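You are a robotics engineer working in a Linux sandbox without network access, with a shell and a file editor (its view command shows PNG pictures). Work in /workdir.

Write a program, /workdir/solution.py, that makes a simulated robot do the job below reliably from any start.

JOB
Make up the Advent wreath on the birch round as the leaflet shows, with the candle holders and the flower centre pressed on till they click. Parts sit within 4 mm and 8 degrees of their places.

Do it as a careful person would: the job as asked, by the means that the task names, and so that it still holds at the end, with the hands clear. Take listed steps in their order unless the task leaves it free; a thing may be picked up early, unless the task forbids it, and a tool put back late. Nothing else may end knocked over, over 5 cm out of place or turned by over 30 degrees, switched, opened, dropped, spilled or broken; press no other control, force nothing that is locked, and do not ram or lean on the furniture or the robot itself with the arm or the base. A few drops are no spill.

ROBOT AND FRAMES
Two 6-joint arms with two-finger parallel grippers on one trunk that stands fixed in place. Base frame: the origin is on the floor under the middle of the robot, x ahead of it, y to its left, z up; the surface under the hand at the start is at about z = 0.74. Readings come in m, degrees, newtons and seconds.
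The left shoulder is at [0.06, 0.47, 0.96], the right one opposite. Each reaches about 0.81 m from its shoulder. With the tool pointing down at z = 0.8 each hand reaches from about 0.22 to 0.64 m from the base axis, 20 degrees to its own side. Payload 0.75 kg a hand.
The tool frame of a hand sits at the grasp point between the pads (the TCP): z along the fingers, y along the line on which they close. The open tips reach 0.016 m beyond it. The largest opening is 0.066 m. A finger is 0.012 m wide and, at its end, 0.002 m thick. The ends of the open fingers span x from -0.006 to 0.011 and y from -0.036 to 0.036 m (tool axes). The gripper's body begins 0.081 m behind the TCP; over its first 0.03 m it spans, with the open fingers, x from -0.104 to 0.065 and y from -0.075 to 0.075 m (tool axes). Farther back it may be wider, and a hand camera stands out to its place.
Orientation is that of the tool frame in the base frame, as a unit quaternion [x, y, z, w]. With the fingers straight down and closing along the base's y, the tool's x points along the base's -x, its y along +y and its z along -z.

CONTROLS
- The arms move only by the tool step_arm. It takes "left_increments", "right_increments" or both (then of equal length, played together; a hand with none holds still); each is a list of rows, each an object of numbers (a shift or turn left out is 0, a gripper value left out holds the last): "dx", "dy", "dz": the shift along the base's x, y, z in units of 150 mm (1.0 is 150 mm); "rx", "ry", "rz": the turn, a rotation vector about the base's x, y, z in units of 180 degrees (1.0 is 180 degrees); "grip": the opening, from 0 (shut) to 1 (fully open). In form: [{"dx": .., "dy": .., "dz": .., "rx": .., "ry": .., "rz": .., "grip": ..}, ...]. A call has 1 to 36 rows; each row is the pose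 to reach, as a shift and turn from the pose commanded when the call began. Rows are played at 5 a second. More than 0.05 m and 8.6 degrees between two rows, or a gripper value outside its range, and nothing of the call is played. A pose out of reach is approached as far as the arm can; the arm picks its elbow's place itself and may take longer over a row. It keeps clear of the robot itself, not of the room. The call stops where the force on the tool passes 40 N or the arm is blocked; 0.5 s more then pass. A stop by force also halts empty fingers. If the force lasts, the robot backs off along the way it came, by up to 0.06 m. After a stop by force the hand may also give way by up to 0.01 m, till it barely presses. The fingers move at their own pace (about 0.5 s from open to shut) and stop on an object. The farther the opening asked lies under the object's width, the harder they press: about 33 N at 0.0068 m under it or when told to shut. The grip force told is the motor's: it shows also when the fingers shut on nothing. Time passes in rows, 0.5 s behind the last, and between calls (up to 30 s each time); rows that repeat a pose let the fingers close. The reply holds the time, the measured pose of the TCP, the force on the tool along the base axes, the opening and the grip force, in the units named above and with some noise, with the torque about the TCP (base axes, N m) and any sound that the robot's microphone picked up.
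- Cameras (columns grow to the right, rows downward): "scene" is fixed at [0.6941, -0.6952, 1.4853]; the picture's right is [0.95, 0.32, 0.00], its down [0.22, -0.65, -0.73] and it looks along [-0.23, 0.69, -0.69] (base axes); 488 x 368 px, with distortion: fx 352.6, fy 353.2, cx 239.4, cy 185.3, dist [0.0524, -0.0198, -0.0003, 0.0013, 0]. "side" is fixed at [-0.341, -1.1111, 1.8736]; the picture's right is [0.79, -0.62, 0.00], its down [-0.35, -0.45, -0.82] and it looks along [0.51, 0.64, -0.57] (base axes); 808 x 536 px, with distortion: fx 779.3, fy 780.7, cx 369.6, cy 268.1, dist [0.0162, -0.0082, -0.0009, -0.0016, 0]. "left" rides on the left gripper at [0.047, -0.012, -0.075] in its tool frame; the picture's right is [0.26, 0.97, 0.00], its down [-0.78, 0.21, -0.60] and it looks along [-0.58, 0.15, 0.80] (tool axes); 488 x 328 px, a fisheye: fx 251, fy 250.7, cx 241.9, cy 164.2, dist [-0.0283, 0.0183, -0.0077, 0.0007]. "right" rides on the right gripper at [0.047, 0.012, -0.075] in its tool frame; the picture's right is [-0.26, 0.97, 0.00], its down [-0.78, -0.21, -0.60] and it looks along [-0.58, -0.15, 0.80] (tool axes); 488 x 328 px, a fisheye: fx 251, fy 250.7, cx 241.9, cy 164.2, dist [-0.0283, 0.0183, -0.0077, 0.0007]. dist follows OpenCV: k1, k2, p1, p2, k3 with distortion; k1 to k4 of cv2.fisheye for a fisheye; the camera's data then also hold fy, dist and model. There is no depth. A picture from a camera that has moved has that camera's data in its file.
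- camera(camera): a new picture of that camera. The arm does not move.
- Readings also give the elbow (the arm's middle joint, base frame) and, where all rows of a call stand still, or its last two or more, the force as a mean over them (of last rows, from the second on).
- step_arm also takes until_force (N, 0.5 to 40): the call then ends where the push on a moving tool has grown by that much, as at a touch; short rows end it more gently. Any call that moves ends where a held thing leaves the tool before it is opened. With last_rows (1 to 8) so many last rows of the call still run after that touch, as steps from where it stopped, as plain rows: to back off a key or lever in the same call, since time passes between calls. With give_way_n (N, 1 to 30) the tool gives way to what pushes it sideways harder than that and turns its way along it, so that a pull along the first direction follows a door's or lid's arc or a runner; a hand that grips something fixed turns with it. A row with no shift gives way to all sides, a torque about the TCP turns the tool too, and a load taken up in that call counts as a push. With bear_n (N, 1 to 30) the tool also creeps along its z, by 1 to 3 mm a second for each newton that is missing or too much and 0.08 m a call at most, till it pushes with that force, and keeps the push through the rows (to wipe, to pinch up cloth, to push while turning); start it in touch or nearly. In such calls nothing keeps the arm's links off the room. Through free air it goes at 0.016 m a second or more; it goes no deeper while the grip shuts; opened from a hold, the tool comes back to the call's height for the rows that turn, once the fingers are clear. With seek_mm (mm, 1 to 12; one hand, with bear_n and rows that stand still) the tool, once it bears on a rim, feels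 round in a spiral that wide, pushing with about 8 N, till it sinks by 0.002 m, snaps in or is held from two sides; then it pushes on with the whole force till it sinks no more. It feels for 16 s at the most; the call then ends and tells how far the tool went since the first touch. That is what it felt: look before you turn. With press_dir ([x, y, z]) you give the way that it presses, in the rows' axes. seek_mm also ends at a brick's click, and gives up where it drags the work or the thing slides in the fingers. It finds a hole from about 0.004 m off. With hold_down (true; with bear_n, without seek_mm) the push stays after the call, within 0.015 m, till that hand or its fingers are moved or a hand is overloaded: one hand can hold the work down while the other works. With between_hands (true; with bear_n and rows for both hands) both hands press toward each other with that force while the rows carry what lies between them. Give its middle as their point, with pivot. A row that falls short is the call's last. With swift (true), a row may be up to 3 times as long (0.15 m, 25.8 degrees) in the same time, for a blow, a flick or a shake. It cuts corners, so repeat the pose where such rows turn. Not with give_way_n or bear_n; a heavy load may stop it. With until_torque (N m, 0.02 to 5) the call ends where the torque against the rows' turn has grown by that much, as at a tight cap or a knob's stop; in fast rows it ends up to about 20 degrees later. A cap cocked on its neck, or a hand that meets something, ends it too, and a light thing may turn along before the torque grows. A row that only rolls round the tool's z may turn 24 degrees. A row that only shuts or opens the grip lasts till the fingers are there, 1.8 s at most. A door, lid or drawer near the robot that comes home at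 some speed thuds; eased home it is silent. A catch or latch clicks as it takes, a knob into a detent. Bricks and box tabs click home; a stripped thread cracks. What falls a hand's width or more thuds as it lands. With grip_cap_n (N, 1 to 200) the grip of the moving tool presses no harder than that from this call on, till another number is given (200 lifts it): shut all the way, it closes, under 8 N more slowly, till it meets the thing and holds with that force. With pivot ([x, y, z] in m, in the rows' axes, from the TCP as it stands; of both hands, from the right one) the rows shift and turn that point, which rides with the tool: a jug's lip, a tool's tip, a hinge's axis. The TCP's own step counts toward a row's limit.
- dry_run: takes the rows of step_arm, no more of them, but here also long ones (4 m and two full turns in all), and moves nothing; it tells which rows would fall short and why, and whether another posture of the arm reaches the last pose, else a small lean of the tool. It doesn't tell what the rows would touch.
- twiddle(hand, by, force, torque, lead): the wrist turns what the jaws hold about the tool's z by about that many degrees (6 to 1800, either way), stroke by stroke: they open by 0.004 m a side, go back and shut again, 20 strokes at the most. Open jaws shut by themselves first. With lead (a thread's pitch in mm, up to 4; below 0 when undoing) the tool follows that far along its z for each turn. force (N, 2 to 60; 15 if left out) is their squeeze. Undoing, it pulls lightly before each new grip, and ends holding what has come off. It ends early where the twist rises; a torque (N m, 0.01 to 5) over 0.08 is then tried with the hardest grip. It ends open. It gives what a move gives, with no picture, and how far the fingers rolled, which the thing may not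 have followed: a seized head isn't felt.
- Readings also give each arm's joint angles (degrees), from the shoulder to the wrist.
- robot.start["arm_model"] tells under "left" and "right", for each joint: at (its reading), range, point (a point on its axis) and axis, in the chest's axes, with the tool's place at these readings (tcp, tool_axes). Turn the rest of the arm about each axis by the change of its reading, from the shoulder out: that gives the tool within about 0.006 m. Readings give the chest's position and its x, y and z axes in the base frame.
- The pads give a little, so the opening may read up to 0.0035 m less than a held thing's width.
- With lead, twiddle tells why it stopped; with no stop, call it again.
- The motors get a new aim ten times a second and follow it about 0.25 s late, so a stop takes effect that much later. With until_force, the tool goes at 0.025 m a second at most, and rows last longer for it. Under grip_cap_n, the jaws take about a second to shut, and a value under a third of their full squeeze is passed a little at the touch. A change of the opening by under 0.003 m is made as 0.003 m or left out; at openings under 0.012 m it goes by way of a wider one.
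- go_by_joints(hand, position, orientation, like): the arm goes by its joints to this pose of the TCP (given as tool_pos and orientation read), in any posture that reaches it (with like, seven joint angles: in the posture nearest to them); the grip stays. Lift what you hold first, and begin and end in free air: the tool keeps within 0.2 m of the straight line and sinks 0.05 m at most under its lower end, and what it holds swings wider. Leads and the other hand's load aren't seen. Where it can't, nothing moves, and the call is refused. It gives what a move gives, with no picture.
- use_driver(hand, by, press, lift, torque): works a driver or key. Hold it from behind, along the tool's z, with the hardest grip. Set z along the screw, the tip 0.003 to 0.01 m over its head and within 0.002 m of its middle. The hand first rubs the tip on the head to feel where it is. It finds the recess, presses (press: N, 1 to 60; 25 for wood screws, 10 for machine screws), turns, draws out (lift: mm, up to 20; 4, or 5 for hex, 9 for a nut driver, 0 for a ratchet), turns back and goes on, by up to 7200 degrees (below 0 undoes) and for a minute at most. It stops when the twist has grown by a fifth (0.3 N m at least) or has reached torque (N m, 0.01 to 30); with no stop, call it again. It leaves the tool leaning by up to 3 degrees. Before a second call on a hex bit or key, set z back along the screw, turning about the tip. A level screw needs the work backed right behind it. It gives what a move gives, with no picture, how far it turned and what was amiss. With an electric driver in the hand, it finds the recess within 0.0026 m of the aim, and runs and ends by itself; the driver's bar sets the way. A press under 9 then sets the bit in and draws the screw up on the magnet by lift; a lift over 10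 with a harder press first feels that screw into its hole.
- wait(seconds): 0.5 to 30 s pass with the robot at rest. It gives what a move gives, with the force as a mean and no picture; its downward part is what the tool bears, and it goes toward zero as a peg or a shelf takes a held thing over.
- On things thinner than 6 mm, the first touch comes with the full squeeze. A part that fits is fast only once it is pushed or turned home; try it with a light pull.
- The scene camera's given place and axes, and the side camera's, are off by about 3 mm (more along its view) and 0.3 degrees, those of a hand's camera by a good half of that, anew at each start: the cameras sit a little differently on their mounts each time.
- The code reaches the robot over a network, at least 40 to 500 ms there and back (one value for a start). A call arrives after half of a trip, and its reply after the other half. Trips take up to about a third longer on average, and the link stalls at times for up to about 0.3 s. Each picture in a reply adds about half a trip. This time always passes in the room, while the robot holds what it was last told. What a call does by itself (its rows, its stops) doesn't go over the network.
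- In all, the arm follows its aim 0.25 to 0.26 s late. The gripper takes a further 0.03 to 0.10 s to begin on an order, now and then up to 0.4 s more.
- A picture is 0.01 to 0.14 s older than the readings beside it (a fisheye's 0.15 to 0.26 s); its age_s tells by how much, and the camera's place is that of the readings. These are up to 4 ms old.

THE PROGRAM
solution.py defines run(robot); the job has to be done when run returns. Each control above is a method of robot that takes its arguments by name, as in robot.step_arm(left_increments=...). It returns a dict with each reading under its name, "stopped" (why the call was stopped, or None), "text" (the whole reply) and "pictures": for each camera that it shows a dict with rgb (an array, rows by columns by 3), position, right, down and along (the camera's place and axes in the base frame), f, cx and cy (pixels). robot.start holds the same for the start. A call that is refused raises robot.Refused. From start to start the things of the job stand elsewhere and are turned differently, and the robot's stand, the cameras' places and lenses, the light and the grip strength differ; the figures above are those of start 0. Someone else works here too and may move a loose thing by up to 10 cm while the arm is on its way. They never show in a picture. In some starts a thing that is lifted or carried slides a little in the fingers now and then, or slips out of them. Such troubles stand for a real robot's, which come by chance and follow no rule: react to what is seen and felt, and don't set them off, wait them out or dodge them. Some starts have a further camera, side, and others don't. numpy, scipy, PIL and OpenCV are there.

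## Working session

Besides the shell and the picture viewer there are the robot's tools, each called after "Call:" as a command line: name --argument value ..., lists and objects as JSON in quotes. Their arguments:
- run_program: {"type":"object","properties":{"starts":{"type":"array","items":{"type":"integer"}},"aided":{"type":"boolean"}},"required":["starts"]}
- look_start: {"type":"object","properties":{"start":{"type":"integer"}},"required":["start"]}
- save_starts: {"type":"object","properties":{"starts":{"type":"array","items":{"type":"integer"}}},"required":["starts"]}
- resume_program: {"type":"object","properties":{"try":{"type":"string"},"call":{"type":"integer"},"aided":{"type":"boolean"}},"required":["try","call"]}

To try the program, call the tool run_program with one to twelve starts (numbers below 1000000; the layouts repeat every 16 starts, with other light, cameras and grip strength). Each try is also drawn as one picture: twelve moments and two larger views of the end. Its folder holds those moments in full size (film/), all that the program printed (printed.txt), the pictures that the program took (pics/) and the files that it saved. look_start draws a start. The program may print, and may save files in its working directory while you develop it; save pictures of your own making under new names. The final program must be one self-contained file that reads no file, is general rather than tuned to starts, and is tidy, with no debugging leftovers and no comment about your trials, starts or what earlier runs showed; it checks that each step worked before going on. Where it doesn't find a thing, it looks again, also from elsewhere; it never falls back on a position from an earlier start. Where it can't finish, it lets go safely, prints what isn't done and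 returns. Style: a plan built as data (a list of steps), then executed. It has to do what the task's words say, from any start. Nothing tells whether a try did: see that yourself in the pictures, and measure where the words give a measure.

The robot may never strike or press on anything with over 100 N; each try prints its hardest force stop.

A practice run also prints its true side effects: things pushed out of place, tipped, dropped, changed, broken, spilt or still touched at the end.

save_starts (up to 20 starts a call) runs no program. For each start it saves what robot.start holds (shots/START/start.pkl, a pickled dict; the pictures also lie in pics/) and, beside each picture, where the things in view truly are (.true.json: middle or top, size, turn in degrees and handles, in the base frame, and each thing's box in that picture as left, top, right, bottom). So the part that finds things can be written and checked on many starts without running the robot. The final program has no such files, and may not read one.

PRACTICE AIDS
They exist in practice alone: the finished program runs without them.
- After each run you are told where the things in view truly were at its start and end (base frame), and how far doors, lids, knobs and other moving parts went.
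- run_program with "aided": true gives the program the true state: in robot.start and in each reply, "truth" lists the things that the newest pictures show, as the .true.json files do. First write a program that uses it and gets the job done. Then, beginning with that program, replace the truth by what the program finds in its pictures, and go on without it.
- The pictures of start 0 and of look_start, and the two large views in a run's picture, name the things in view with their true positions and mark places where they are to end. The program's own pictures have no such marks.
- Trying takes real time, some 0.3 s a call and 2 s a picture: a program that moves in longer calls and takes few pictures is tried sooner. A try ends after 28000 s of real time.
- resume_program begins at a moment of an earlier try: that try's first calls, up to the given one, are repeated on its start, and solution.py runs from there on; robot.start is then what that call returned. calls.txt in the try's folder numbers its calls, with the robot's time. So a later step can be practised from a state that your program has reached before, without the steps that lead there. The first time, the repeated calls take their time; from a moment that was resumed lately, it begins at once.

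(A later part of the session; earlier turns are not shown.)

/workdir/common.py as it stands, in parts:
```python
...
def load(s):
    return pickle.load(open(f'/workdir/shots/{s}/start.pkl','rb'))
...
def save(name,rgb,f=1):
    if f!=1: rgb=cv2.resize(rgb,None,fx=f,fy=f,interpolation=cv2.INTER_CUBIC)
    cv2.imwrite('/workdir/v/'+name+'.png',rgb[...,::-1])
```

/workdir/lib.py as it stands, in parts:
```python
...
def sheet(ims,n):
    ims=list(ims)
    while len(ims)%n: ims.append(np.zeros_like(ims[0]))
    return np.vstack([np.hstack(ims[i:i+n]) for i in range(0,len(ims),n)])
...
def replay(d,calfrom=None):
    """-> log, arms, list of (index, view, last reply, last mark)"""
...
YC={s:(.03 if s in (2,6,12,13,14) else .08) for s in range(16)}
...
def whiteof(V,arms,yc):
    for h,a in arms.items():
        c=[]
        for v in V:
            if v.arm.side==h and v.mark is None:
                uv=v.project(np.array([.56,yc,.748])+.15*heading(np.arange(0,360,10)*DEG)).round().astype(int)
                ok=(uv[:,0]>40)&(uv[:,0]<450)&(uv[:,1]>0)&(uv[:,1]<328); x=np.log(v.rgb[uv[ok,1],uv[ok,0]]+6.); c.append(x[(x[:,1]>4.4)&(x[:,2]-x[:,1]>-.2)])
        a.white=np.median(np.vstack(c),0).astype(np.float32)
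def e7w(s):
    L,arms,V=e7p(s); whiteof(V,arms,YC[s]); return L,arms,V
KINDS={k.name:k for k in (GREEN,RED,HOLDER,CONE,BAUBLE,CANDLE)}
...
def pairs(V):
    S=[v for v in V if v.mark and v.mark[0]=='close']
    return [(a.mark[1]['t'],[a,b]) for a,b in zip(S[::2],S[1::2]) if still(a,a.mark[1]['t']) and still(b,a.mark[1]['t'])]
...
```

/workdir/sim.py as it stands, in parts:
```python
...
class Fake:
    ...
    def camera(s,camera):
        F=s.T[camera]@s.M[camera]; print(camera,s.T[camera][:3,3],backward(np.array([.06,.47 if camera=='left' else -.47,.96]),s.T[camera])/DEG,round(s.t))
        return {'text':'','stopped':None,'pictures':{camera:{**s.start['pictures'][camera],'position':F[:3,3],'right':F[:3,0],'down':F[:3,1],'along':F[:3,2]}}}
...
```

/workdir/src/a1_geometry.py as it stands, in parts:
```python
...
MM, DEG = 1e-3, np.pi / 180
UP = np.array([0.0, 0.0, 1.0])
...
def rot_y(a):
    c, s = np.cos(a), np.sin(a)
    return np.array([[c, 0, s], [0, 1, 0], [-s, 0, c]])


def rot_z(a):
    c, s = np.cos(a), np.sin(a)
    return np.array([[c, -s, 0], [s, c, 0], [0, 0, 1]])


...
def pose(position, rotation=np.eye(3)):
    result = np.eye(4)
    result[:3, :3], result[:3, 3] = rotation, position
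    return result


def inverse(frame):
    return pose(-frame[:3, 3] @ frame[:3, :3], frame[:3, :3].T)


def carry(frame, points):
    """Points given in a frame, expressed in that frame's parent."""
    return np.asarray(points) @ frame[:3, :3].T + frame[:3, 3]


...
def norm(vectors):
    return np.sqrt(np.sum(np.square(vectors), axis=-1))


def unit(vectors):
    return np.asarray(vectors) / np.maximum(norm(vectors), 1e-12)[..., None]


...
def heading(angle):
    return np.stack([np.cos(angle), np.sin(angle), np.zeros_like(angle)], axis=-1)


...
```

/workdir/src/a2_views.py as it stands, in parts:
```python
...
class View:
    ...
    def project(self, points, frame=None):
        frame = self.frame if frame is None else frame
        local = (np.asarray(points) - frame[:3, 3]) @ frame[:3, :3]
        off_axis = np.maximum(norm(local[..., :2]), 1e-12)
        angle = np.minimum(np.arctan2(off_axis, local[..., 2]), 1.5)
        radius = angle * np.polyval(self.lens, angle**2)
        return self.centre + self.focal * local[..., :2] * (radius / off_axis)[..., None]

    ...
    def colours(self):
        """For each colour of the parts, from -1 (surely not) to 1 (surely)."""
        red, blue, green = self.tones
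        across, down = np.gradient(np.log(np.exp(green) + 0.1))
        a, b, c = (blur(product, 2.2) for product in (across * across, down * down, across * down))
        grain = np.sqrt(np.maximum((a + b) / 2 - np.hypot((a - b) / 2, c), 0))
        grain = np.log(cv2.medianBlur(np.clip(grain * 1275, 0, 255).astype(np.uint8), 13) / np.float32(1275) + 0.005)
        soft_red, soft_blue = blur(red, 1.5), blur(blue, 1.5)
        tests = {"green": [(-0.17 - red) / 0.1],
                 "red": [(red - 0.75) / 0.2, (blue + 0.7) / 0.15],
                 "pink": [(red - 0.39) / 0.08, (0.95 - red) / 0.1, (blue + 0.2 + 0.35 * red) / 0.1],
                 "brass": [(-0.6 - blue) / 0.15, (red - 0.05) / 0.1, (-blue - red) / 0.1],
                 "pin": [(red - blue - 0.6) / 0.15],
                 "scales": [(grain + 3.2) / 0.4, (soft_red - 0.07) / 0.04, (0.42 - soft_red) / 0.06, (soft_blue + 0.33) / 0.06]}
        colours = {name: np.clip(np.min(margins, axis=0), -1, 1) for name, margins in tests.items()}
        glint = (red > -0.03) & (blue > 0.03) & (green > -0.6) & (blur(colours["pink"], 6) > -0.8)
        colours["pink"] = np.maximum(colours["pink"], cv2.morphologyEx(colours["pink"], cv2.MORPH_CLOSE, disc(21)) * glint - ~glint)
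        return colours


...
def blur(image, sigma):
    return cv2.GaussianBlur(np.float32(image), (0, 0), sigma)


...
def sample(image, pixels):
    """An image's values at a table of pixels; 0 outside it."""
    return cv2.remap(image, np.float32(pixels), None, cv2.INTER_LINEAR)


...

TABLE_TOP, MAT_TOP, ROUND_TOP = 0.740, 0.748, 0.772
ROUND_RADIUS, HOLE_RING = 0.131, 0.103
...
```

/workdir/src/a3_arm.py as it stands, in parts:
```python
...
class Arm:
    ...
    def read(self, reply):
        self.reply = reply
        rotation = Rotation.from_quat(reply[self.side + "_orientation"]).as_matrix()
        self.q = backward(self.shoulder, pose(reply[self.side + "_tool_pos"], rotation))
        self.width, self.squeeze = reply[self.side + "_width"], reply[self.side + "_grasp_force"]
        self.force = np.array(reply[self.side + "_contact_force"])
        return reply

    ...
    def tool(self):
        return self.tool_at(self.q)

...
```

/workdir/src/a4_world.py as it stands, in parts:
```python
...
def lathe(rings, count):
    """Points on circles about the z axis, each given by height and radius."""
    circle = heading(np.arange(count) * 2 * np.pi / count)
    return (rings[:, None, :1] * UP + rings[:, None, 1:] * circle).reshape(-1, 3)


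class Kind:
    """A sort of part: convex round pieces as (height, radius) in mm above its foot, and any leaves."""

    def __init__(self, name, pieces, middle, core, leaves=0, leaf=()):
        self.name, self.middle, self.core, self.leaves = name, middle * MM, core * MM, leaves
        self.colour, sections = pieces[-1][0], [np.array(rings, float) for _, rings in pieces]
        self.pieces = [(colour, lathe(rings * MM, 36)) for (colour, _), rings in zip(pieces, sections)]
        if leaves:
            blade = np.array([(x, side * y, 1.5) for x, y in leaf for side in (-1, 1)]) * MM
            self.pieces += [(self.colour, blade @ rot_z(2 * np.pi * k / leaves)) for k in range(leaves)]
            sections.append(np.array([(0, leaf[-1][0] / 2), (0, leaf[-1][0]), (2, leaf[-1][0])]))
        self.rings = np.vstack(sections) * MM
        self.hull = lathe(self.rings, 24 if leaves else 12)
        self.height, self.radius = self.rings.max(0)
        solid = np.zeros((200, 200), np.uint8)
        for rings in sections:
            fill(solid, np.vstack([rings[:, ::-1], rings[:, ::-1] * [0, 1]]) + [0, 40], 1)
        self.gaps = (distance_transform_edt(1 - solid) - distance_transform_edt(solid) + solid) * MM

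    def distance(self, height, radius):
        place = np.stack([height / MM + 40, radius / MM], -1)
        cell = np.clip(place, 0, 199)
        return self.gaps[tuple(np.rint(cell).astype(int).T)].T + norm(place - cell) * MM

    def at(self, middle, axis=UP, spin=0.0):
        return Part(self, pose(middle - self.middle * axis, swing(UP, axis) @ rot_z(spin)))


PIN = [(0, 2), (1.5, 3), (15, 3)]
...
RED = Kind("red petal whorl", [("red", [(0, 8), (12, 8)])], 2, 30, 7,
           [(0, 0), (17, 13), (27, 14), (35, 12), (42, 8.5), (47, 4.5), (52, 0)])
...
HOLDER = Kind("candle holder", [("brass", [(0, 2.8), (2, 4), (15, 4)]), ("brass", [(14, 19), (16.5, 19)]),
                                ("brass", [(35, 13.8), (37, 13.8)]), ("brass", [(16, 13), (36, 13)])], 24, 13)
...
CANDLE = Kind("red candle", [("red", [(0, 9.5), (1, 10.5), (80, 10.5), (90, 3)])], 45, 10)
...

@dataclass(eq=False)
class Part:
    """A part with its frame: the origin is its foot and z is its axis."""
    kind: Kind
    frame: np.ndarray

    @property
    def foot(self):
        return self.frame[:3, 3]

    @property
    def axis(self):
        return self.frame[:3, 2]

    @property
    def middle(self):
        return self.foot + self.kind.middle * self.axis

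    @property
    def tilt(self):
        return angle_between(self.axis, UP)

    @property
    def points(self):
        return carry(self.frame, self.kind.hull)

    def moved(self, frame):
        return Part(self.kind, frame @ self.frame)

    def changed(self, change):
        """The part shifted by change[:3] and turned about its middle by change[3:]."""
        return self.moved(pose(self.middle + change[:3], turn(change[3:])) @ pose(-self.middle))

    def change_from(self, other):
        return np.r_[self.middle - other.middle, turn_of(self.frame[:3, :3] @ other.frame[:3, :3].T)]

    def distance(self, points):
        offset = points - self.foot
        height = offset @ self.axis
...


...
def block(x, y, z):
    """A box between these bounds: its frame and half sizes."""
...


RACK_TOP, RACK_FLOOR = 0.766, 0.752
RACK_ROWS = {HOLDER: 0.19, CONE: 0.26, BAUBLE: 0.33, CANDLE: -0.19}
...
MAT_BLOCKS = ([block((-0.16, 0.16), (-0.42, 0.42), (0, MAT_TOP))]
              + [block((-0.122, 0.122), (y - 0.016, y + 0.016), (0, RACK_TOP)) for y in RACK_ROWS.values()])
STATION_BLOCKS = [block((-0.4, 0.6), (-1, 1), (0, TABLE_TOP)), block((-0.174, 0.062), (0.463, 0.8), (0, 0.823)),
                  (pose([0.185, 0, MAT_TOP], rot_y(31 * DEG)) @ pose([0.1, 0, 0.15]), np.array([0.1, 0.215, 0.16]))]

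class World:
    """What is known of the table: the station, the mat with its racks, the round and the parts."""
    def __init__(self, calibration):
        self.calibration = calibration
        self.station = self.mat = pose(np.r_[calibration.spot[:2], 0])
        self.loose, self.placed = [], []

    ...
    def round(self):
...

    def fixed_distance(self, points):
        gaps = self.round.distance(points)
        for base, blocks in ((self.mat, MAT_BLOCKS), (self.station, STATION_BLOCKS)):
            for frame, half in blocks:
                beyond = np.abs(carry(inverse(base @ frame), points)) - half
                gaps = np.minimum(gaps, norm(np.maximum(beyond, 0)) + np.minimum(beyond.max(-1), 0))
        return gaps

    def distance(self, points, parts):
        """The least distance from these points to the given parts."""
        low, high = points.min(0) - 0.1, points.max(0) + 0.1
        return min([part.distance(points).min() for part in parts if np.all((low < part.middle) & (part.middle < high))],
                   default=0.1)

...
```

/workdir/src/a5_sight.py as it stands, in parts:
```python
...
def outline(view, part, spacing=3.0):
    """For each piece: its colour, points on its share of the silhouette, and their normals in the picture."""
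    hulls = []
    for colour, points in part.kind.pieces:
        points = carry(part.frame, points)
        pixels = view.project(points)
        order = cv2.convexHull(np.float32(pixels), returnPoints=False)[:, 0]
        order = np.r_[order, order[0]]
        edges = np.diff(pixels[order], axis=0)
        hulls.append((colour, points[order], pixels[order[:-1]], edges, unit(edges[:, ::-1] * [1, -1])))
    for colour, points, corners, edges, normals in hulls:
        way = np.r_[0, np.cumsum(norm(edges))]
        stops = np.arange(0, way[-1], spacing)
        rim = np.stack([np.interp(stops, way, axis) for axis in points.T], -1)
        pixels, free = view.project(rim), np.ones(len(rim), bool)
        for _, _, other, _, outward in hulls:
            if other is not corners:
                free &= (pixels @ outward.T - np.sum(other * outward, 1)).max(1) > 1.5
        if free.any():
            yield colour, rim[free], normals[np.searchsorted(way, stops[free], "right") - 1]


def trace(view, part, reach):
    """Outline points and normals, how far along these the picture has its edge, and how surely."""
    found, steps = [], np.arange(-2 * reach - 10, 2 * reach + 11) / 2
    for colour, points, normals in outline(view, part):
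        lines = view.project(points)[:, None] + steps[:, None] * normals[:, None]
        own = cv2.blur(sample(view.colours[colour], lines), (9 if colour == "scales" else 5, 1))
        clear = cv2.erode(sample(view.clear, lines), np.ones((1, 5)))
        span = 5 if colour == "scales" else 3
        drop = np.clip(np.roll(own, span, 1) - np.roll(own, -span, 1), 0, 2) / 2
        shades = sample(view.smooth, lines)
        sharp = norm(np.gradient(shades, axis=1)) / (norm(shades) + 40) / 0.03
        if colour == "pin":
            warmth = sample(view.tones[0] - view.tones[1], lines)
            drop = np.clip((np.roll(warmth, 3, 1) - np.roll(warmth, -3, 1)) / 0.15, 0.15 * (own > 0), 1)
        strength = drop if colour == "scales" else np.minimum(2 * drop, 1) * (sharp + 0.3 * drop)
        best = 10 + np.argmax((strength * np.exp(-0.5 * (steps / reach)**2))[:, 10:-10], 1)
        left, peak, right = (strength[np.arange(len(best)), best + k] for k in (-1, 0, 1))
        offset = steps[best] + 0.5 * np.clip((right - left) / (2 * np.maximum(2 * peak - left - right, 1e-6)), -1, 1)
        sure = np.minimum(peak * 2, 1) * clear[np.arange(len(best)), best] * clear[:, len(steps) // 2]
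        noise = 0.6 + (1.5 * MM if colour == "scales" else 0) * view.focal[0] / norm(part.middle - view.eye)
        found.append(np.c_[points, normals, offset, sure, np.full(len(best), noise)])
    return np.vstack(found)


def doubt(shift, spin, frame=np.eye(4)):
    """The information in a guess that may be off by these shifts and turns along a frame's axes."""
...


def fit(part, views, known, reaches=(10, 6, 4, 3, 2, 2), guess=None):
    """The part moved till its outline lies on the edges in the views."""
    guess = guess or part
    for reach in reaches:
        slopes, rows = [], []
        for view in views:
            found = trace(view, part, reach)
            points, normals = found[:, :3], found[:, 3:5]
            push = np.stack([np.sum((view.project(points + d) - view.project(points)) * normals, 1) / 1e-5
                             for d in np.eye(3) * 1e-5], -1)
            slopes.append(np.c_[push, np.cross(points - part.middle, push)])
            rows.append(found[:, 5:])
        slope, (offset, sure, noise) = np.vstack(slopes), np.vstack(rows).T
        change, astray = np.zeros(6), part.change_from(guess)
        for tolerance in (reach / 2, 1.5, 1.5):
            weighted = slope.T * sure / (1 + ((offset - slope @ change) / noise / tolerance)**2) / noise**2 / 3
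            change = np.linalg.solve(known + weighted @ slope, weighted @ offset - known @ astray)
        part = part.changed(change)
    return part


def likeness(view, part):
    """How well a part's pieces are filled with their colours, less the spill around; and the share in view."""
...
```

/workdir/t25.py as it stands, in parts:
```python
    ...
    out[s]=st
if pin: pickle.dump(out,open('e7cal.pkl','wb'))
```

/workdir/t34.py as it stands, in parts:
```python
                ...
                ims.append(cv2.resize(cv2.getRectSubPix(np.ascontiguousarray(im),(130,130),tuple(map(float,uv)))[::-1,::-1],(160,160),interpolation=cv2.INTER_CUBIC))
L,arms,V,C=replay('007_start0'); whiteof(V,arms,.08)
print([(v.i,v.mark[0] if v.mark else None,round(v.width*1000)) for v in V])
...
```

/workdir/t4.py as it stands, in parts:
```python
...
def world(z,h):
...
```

View /workdir/v/fit.png

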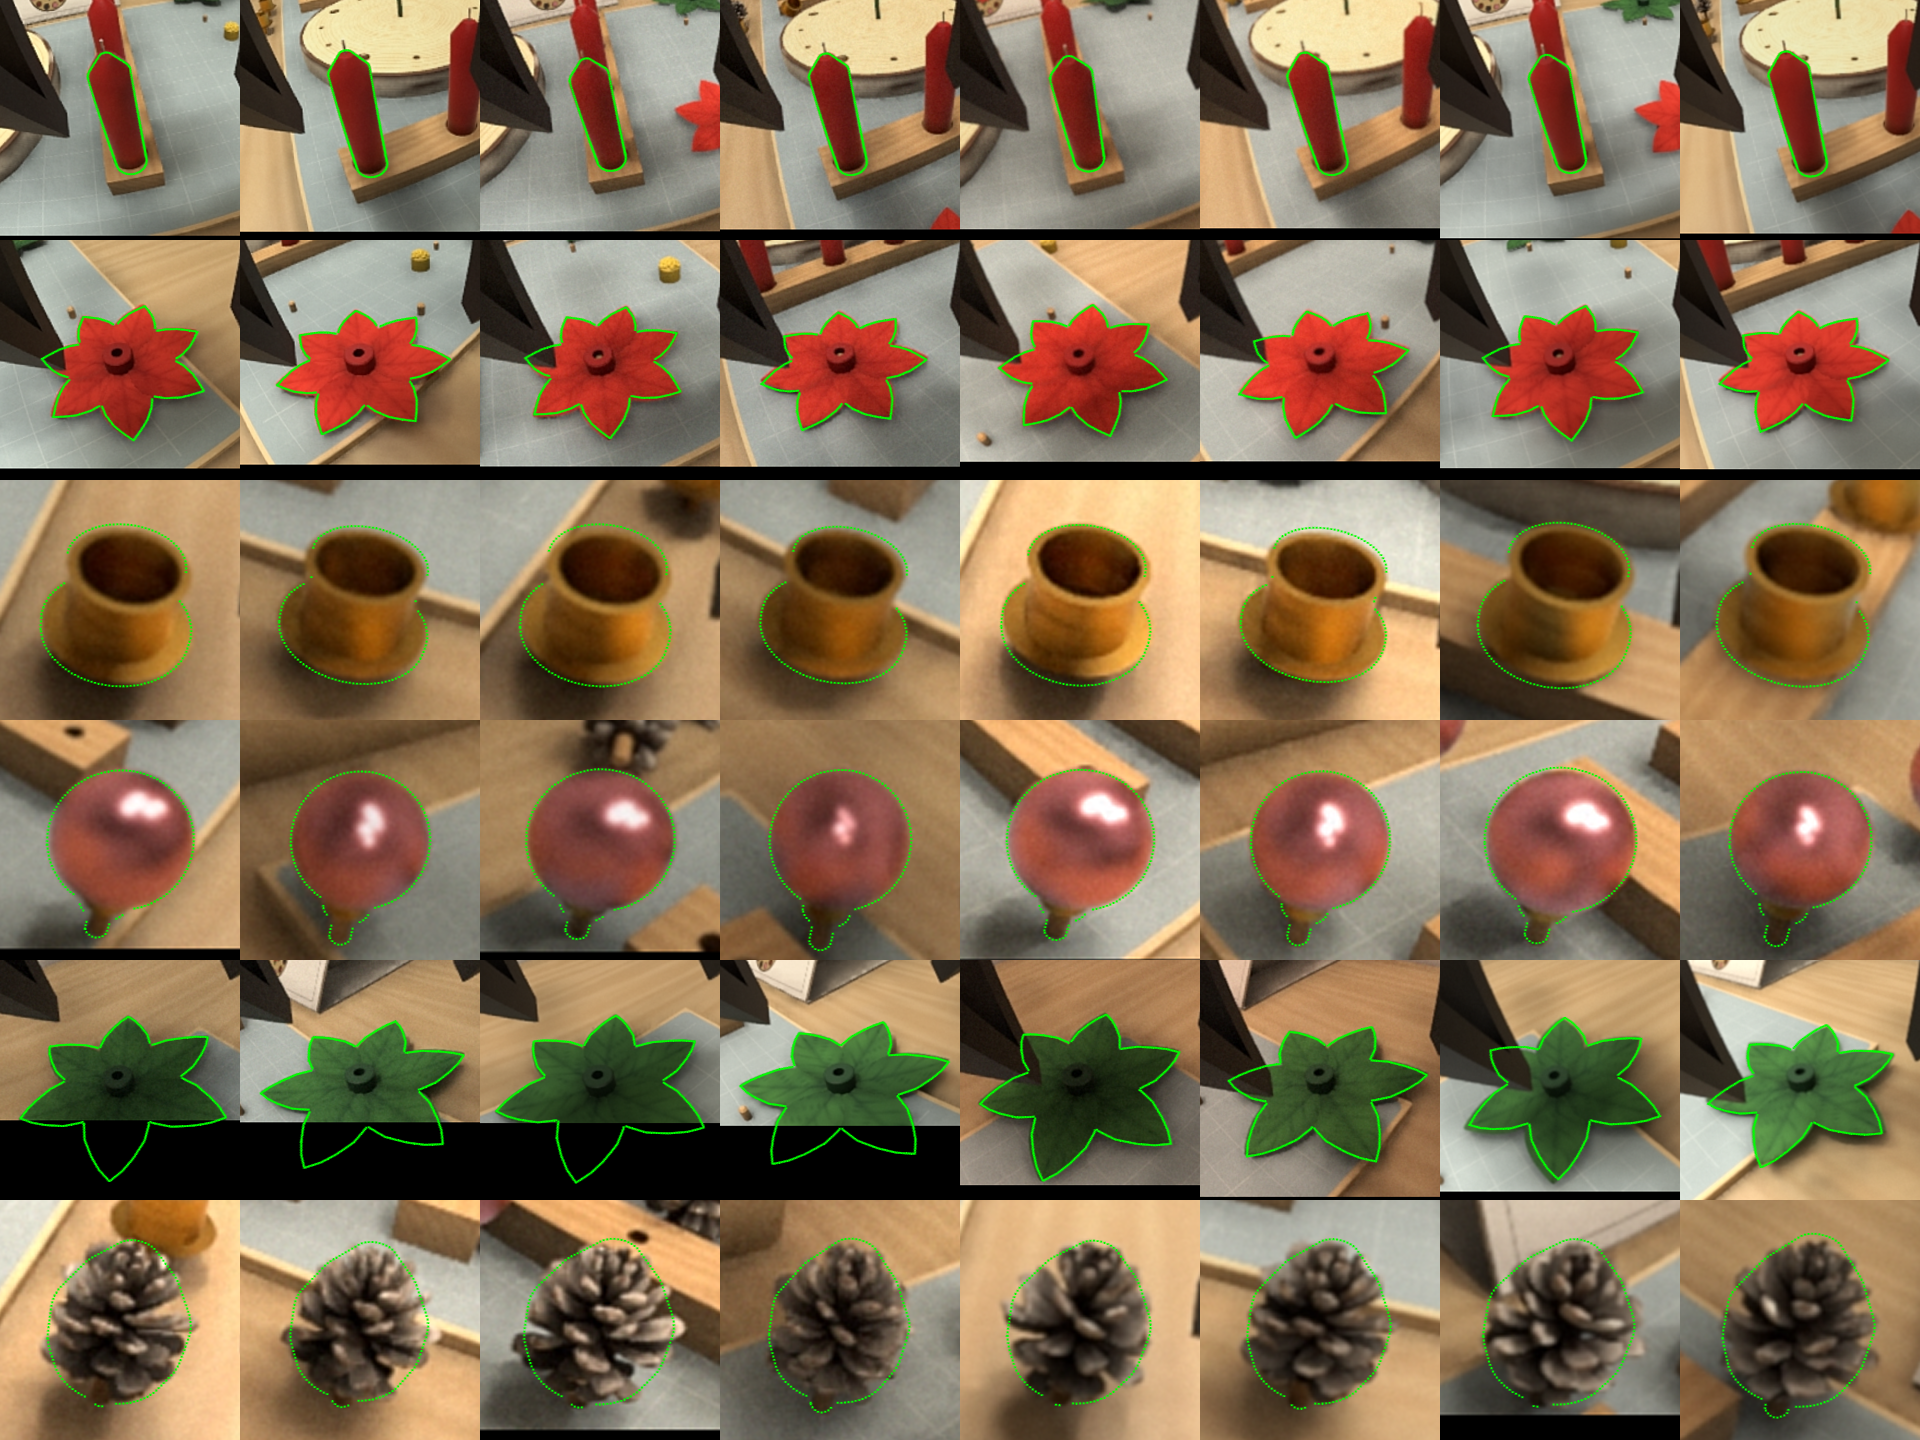

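```bash
cd /workdir && python - <<'E'
p='/workdir/src/a4_world.py'; s=open(p).read()
old=s[s.index("    def fixed_distance(self, points):"):s.index("    def distance(self, points, parts):")]
new='''    @property
    def blocks(self):
        return ([(self.mat @ frame, half) for frame, half in MAT_BLOCKS]
                + [(self.station @ frame, half) for frame, half in STATION_BLOCKS])

    def fixed_distance(self, points):
        gaps = self.round.distance(points)
        for frame, half in self.blocks:
            beyond = np.abs(carry(inverse(frame), points)) - half
            gaps = np.minimum(gaps, norm(np.maximum(beyond, 0)) + np.minimum(beyond.max(-1), 0))
        return gaps

    def in_sight(self, eye, points):
        """Which points no rack, box or leaflet hides from an eye, and which aren't sunk into the round."""
        free = self.round.distance(points) > -1.5 * MM
        for frame, half in self.blocks[1:-1]:
            start, way = carry(inverse(frame), eye), (points - eye) @ frame[:3, :3] + 1e-9
            near, far = (-np.sign(way) * half - start) / way, (np.sign(way) * half - start) / way
            free &= np.maximum(near.max(-1), 0) > np.minimum(far.min(-1), 1)
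        return free

'''
s=s.replace(old,new)
s=s.replace('''STATION_BLOCKS = [block((-0.4, 0.6), (-1, 1), (0, TABLE_TOP)), block((-0.174, 0.062), (0.463, 0.8), (0, 0.823)),
                  (pose([0.185, 0, MAT_TOP], rot_y(31 * DEG)) @ pose([0.1, 0, 0.15]), np.array([0.1, 0.215, 0.16]))]''',
'''STATION_BLOCKS = [block((-0.174, 0.062), (0.463, 0.8), (0, 0.823)),
                  (pose([0.185, 0, MAT_TOP], rot_y(31 * DEG)) @ pose([0.1, 0, 0.15]), np.array([0.1, 0.23, 0.16])),
                  block((-0.4, 0.6), (-1, 1), (0, TABLE_TOP))]''')
s=s.replace("(y - 0.016, y + 0.016)","(y - 0.015, y + 0.015)").replace("(-0.122, 0.122)","(-0.12, 0.12)")
s=s.replace("self.station = self.mat = pose(np.r_[calibration.spot[:2], 0])","self.station = self.mat = pose(np.r_[calibration.spot[:2], 0], rot_z(calibration.spot[2]))")
open(p,'w').write(s)
p='/workdir/src/a5_sight.py'; s=open(p).read()
s=s.replace("def trace(view, part, reach):","def trace(world, view, part, reach):").replace("trace(view, part, reach)\n","trace(world, view, part, reach)\n")
s=s.replace("def fit(part, views,","def fit(world, part, views,")
s=s.replace("        noise = 0.6","        sure *= world.in_sight(view.eye, points)\n        noise = 0.6")
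open(p,'w').write(s)
E
cat >> lib.py <<'E'
class FakeCal(Calibration):
    def __init__(s,st): s.state=st; s.spot=st[24:27]
def e7W(s):
    L,arms,V=e7w(s); st=pickle.load(open('/workdir/e7cal.pkl','rb'))[s]; W=World(FakeCal(st)); W.G=W.station@pose([-.56,-YC[s],0]); return W,V
def upright(W,t):
    k=KINDS[t['name']]; c=np.array(t['centre']); foot=c-UP*t['size'][2]/2
    foot[2]=min((.74,.748,.752,.766),key=lambda z:abs(z-foot[2]))
    if k is RED: foot=foot-.00257*heading(t['yaw']*DEG)
    return Part(k,W.G@pose(foot,rot_z(t['yaw']*DEG)))
E
cat > t35.py <<'E'
from lib import *
import time,sys
R={};ims={}
for s in range(16):
    W,V=e7W(s)
    for t,vs in pairs(V):
        if t['tilt'] or t['centre'][1]>YC[s]+.39: continue
        p0=upright(W,t); k=p0.kind
        p=fit(W,p0,vs,doubt(.01,[.002,.002,.1]))
        rows=[]
        for v in vs:
            f=trace(W,v,p,3); loc=carry(inverse(p.frame),f[:,:3]); mm=f[:,5]*norm(p.middle-v.eye)/251/MM; rows.append(np.c_[loc/MM,mm,f[:,6],f[:,3:5]@unit(v.project(p.middle+p.axis*.001)-v.project(p.middle))])
        R.setdefault(k.name,[]).append((p.change_from(p0),np.vstack(rows),0,[likeness(v,p)[0] for v in vs]))
for n,r in R.items():
    d=np.array([x[0] for x in r])/np.r_[[MM]*3,[DEG]*3]; print(n,len(r),'mean',d.mean(0)[:3],'sd',d.std(0)[:3],'like',np.percentile([x[3] for x in r],[0,10,50]))
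    a=np.vstack([x[1] for x in r]); a=a[a[:,4]>.5]; k=KINDS[n]
    if k.leaves: 
        rr=norm(a[:,:2]); print('   ',' '.join('r%d:%.2f'%(h,np.median(a[abs(rr-h)<2,3])) for h in range(32,66,4) if (abs(rr-h)<2).sum()>20))
    else:
        for nm,m in (('side',abs(a[:,5])<.5),('up',a[:,5]>.7),('down',a[:,5]<-.7)):
            b=a[m]; st=3 if k is not CANDLE else 6; print('   ',nm,' '.join('%d:%.2f'%(h,np.median(b[abs(b[:,2]-h)<st/2,3])) for h in range(0,96,st) if (abs(b[:,2]-h)<st/2).sum()>15))
E
python t35.py
cat > t36.py <<'E'
from lib import *
# zoom with rings overlaid
ims=[]
def z(v,p,rings,half,at=None):
    c=v.project(p.middle if at is None else at); size=380; f=size/(2*half)
    im=cv2.warpAffine(v.rgb,np.array([[-f,0,size/2+f*c[0]],[0,-f,size/2+f*c[1]]]),(size,size),flags=cv2.INTER_CUBIC)
    im=np.clip(im*(230/np.percentile(im,99)),0,255).astype(np.uint8)
    for h,r in rings:
        for u in (c-v.project(carry(p.frame,lathe(np.array([[h,r]])*MM,28))))*f+size/2: cv2.circle(im,tuple(np.round(u*8).astype(int).tolist()),8,(0,255,255),-1,cv2.LINE_AA,3)
    ims.append(im)
W,V=e7W(7)
for t,vs in pairs(V):
    if t['tilt']: continue
    p=fit(W,upright(W,t),vs,doubt([.01,.01,.0001],[.002,.002,.1])); k=p.kind
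    if k.leaves:
        p=fit(W,p,vs,doubt([.01,.01,.01],[.002,.002,.1])); p.frame[2,3]=.748
        for v in vs: z(v,p,[(12,8),(12,3),(3,8)],25,p.foot+.007*UP)
    if k is CANDLE:
        for v in vs: z(v,p,[(80,10.5),(90,3),(14,10.5)],35,p.foot+.08*UP); z(v,p,[(14,10.5)],35,p.foot+.02*UP)
    if k is HOLDER and len(ims)<10:
        for v in vs: z(v,p,[(37,13.8),(37,11.3),(16.5,19),(16.5,13)],42)
W,V=e7W(8)
for t,vs in pairs(V):
    if t['tilt'] and 'holder' in t['name']:
        best=max((fit(W,HOLDER.at(carry(W.G,t['centre']),rot_z(a)@rot_y(49*DEG)@UP),vs,doubt(.01,.3)) for a in np.arange(8)*45*DEG),key=lambda p:sum(likeness(v,p)[0] for v in vs)); print(best.tilt/DEG,best.foot)
        for v in vs: z(v,best,[(37,13.8),(37,11.3),(16.5,19),(14,19),(0,4)],45)
L,arms,V,C=replay('007_start0'); whiteof(V,arms,.08); W=World(FakeCal(C['state']))
for v in V:
    if v.i in (138,142,156):
        p=fit(W,HOLDER.at(v.tool[:3,3]+.004*UP),[v],doubt(.01,.2)); z(v,p,[(37,13.8),(37,11.3),(16.5,19),(14,19),(0,4)],60); print(carry(inverse(v.tool),p.middle)/MM,p.tilt/DEG)
save('fit',sheet(ims,5))
E
python t36.py
```

```text
red candle 16 mean [0.47 0.6  5.27] sd [1.21 1.06 0.59] like [0.59 0.61 0.66]
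    side 12:-1.32 18:-0.98 24:-0.78 30:-0.60 36:-0.47 42:-0.43 48:-0.38 54:-0.31 60:-0.28 66:-0.25 72:-0.18 78:-0.23
    up 78:-0.45 84:0.04 90:0.19
    down 
red petal whorl 16 mean [-0.36  0.2   1.78] sd [1.05 1.67 0.56] like [0.88 0.93 0.94]
    r32:0.69 r36:0.53 r40:0.42 r44:0.26 r48:0.34 r52:0.25
candle holder 24 mean [ 0.23 -0.14 -0.7 ] sd [0.23 0.43 1.08] like [0.56 0.61 0.69]
    side 15:-0.31 18:-0.04 36:-0.28
    up 15:0.12 18:0.25 36:-0.61
    down 15:-1.49
bauble pick 29 mean [ 0.08  0.12 -1.51] sd [0.34 0.42 0.8 ] like [0.62 0.66 0.73]
    side 0:-0.20 3:-0.31 6:-0.33 15:-0.66 33:-0.34 36:-0.33 39:-0.28 42:-0.24 45:-0.19
    up 48:-0.11 51:-0.09 54:-0.26
    down 0:-0.23 3:-0.18 15:-0.94 27:-0.40 30:-0.53
green leaf whorl 14 mean [-0.5   0.43  2.12] sd [1.32 2.28 1.56] like [0.84 0.9  0.93]
    r36:0.19 r40:0.55 r44:0.42 r48:0.58 r52:0.39 r56:0.20 r60:0.13 r64:0.10
pine cone pick 21 mean [ 0.1   0.26 -1.09] sd [0.44 0.29 0.76] like [0.48 0.59 0.73]
    side 18:0.39 21:0.46 24:0.56 27:0.50 30:0.56 33:0.44 36:-0.04
    up 45:0.38 48:0.48 51:0.32 54:-0.60
    down 0:0.02 18:-0.41
51.25668739236062 [0.52 0.29 0.75]
[-0.02 -0.08  5.1 ] 4.1754277530086075
[-0.03  0.06  4.18] 3.421105694037317
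[ 2.74 -1.43 -6.  ] 8.702695324327145
```

View /workdir/v/fit.png

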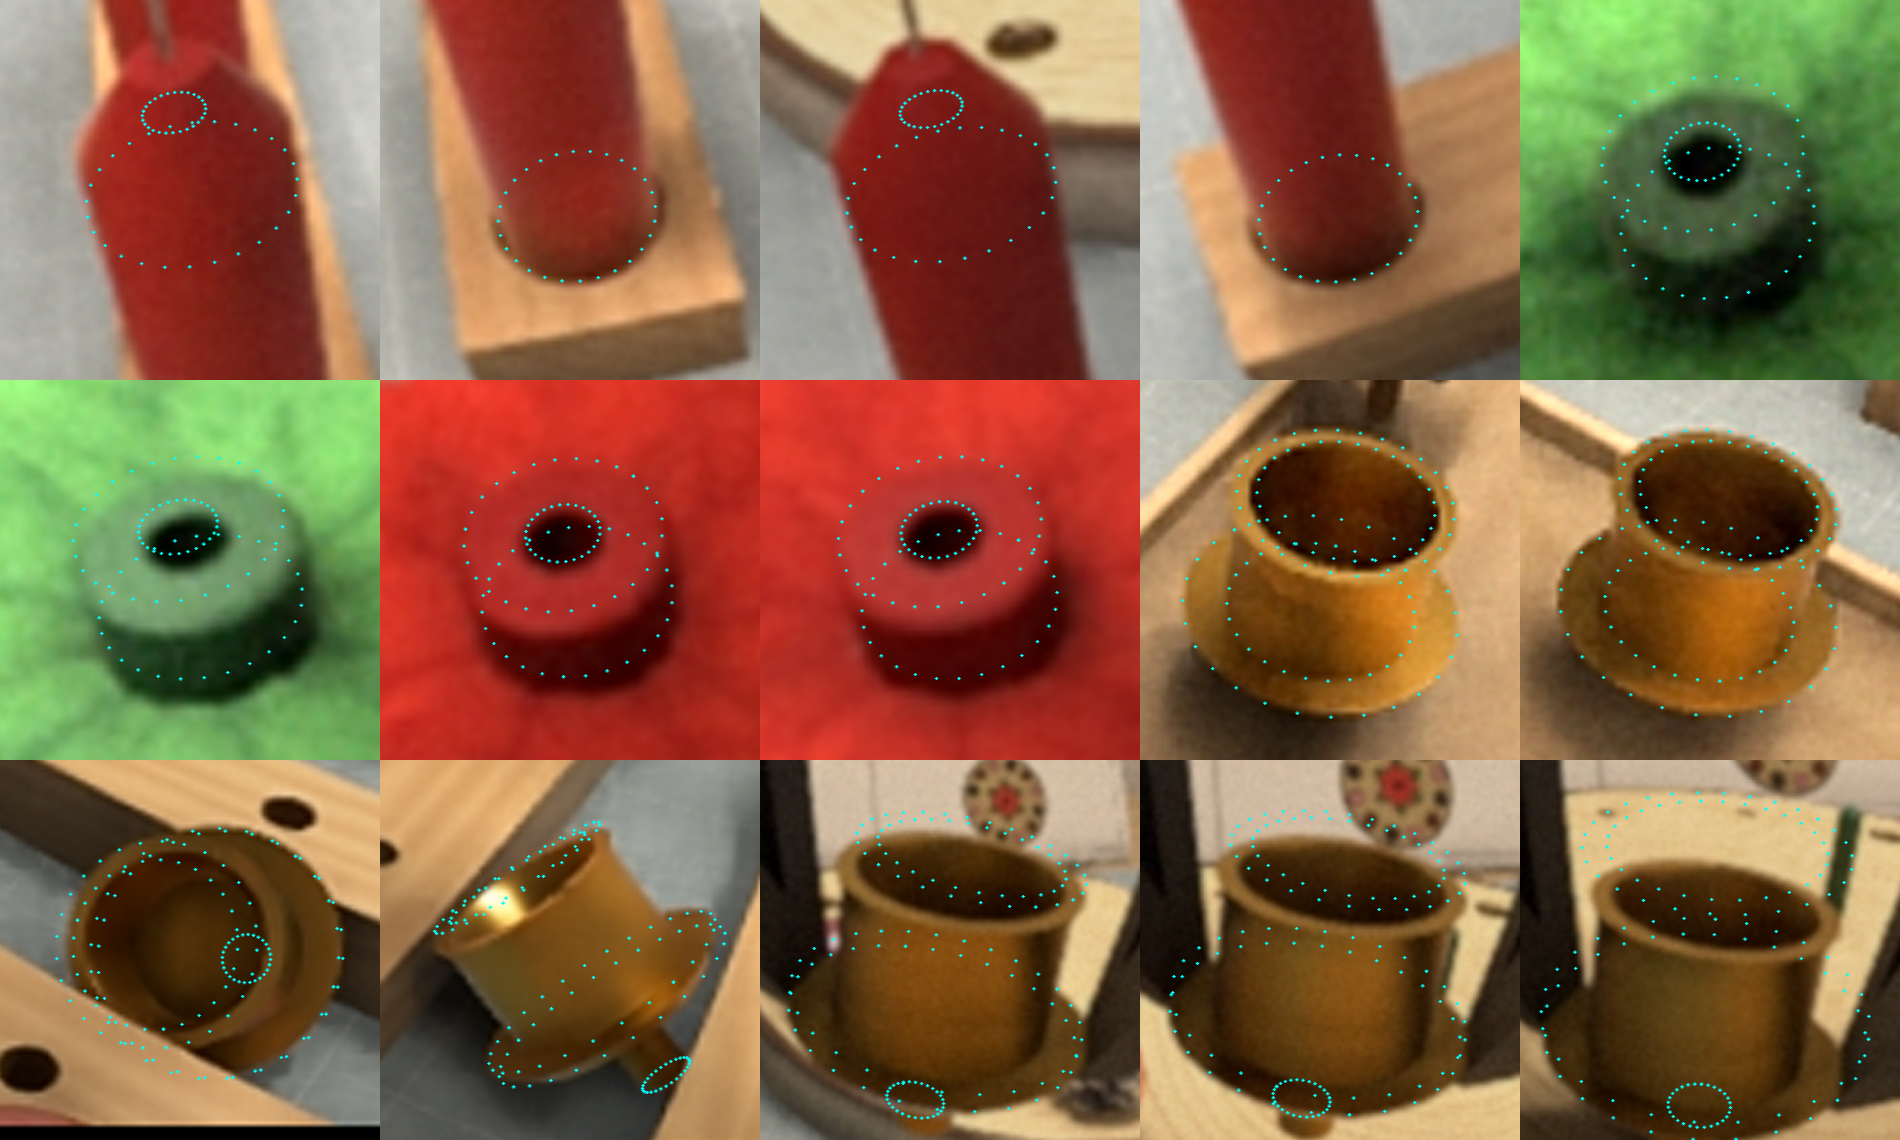

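```bash
cd /workdir && python - <<'E'
p='/workdir/src/a2_views.py'; s=open(p).read()
s=s.replace("0.740, 0.748, 0.772","0.740, 0.748, 0.773"); open(p,'w').write(s)
p='/workdir/src/a4_world.py'; s=open(p).read()
s=s.replace("RACK_TOP, RACK_FLOOR = 0.766, 0.752","RACK_TOP, HOLE_DEPTH = 0.767, 0.015")
old=s[s.index("PIN = ["):s.index("@dataclass(eq=False)")]
new='''PIN = [(0, 1.9), (1.5, 2.8), (16, 2.8)]
BALL = [(37.8 - 16.7 * np.cos(a), 16.7 * np.sin(a)) for a in np.linspace(0, np.pi, 19)]
GREEN = Kind("green leaf whorl", [("green", [(0, 8), (12, 8)])], 4, 34, (12, 3), 6,
             [(0, 0), (20, 15), (31, 17.4), (41, 15.5), (51, 10.5), (58, 5.7), (64, 0)])
RED = Kind("red petal whorl", [("red", [(0, 8), (12, 8)])], 4, 30, (12, 3), 7,
           [(0, 0), (17, 13.5), (27, 14.7), (35, 12.5), (42, 8.8), (47, 4.9), (52, 0)])
CENTRE = Kind("flower centre", [("brass", [(0, 8), (15, 8), (18, 6)])], 8, 7.5, (0, 3))
HOLDER = Kind("candle holder", [("brass", [(0, 2.8), (1.5, 3.8), (16, 3.8)]), ("brass", [(15.5, 18.8), (16.3, 18.8)]),
                                ("brass", [(36, 13.6), (37, 13.6)]), ("brass", [(16, 12.8), (36, 12.8)])], 26, 13, (37, 11.4))
CONE = Kind("pine cone pick", [("pin", PIN), ("scales", [(15, 9), (19, 15), (26, 17.5), (35, 17.5), (45, 12.5), (54, 5)])], 33, 16)
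BAUBLE = Kind("bauble pick", [("pin", PIN), ("brass", [(15.3, 5.8), (23, 5.8)]), ("pink", BALL)], 37.8, 17)
CANDLE = Kind("red candle", [("red", [(0, 9.5), (1, 10.3), (86, 10.3), (96, 3)])], 48, 10)
ROUND = Kind("birch round", [("wood", [(0, 133), (25, 133)]), ("green", [(25, 3), (58, 3)])], 25, 133)


'''
s=s.replace(old,new).replace("(x, side * y, 1.5)","(x, side * y, 4)").replace("(2, leaf[-1][0])]","(3, leaf[-1][0])]")
s=s.replace("def __init__(self, name, pieces, middle, core, leaves=0, leaf=()):","def __init__(self, name, pieces, middle, core, bore=None, leaves=0, leaf=()):")
s=s.replace("        if leaves:\n","        self.bore = None if bore is None else np.array(bore) * MM\n        if leaves:\n")
open(p,'w').write(s)
p='/workdir/src/a5_sight.py'; s=open(p).read()
s=s.replace('''normals[np.searchsorted(way, stops[free], "right") - 1]
''','''normals[np.searchsorted(way, stops[free], "right") - 1]
    if faces(view, part) > 0.2:
        rim = carry(part.frame, lathe(part.kind.bore[None], int(8 + 3 * part.kind.bore[1] / MM)))
        pixels = view.project(rim)
        normals = unit((np.roll(pixels, 1, 0) - np.roll(pixels, -1, 0))[:, ::-1] * [1, -1])
        yield "bore", rim, normals * np.sign(normals[0] @ (pixels[0] - pixels.mean(0)))


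def faces(view, part):
    """How squarely a part's bore is turned to a camera."""
    if part.kind.bore is None:
        return -1
    height = part.kind.bore[0]
    return unit(view.eye - part.foot - height * part.axis) @ part.axis * np.sign(height - part.kind.middle)
''')
old=s[s.index("        own = cv2.blur("):s.index("        best = 10 +")]
new='''        clear, shades = cv2.erode(sample(view.clear, lines), np.ones((1, 5))), sample(view.smooth, lines)
        span = 5 if colour == "scales" else 3
        own = cv2.blur(sample(view.colours[colour], lines), (2 * span - 1, 1))
        drop = np.clip(np.roll(own, span, 1) - np.roll(own, -span, 1), 0, 2) / 2
        sharp = norm(np.gradient(shades, axis=1)) / (norm(shades) + 40) / 0.03
        strength = drop if colour == "scales" else np.minimum(2 * drop, 1) * (sharp + 0.3 * drop)
'''
s=s.replace(old,new); open(p,'w').write(s)
p='/workdir/src/a2_views.py'; s=open(p).read()
s=s.replace('''                 "pin": [(red - blue - 0.6) / 0.15],\n''','')
s=s.replace('''        return colours
''','''        return {**colours, "pin": (red - blue) / 0.15, "bore": -np.log(norm(self.smooth) + 30) / 0.3}
''')
open(p,'w').write(s)
E
sed -i 's/if pin: pickle.dump/pickle.dump/; s/st=np.r_\[C\[.state.\],.766\]/st=np.r_[C["state"],.767]/' t25.py; python t25.py | cut -c1-90 | awk '{print $1,$6,$8,$(NF-1)}' | tr '\n' ';'; python t35.py; sed -i 's/z(v,p,\[(80,10.5),(90,3),(14,10.5)\]/z(v,p,[(86,10.3),(96,3)]/; s/(37,13.8),(37,11.3),(16.5,19),(14,19)/(37,13.6),(37,11.4),(16,18.8)/g' t36.py; python t36.py
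```

```text
0 0.29 0.25 0.04;1 0.31 0.28 0.01;2 0.43 0.41 0.48;3 0.46 0.38 -0.35;4 0.41 0.44 0.06;5 0.47 0.49 0.58;6 0.31 0.31 0.21;7 0.35 0.30 0.14;8 0.44 0.42 0.16;9 0.29 0.33 -0.07;10 0.29 0.32 0.21;11 0.30 0.31 0.35;12 0.41 0.41 -0.03;13 0.44 0.33 0.14;14 0.42 0.44 0.55;15 0.39 0.29 0.02;red candle 16 mean [0.09 0.25 0.56] sd [0.5  0.29 0.39] like [0.55 0.6  0.63]
    side 18:-1.17 24:-0.81 30:-0.62 36:-0.42 42:-0.34 48:-0.24 54:-0.21 60:-0.15 66:-0.11 72:-0.10 78:-0.03 84:-0.08
    up 90:0.01
    down 
red petal whorl 16 mean [-0.36  0.01 -0.02] sd [0.87 0.71 0.61] like [0.89 0.92 0.93]
    r32:0.24 r36:0.13 r40:0.13 r44:0.04 r48:0.20 r52:0.26
candle holder 24 mean [0.06 0.09 0.18] sd [0.14 0.28 0.56] like [0.64 0.69 0.77]
    side 15:-0.00 30:-0.72 36:0.16
    up 15:0.58 36:-0.20
    down 15:-0.86 36:0.33
bauble pick 29 mean [-0.05  0.16 -0.15] sd [0.31 0.37 0.81] like [0.78 0.85 0.94]
    side 0:-0.12 3:-0.14 6:-0.10 33:-0.04 36:-0.07 39:-0.03 42:-0.03 45:-0.01
    up 48:-0.01 51:-0.04
    down 0:0.06 15:0.26 27:-0.05 30:-0.09
green leaf whorl 14 mean [-0.83 -0.48  0.3 ] sd [1.29 0.96 1.56] like [0.91 0.91 0.94]
    r36:0.06 r40:0.24 r44:0.14 r48:0.36 r52:0.18 r56:0.14 r60:0.21 r64:0.22
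pine cone pick 21 mean [ 0.16  0.19 -0.43] sd [0.42 0.33 0.74] like [0.47 0.6  0.74]
    side 27:0.01 30:0.09 33:0.21 36:-0.32
    up 45:0.23 48:0.34 51:0.38 54:-0.52
    down 0:0.01 18:-0.36
48.01507934288492 [0.52 0.28 0.75]
[ 2.49 -1.36 -6.34] 9.428139764107511
[ 3.06 -1.19 -7.64] 10.657132979569937
[  4.73  -1.06 -11.43] 12.064275135231792
```

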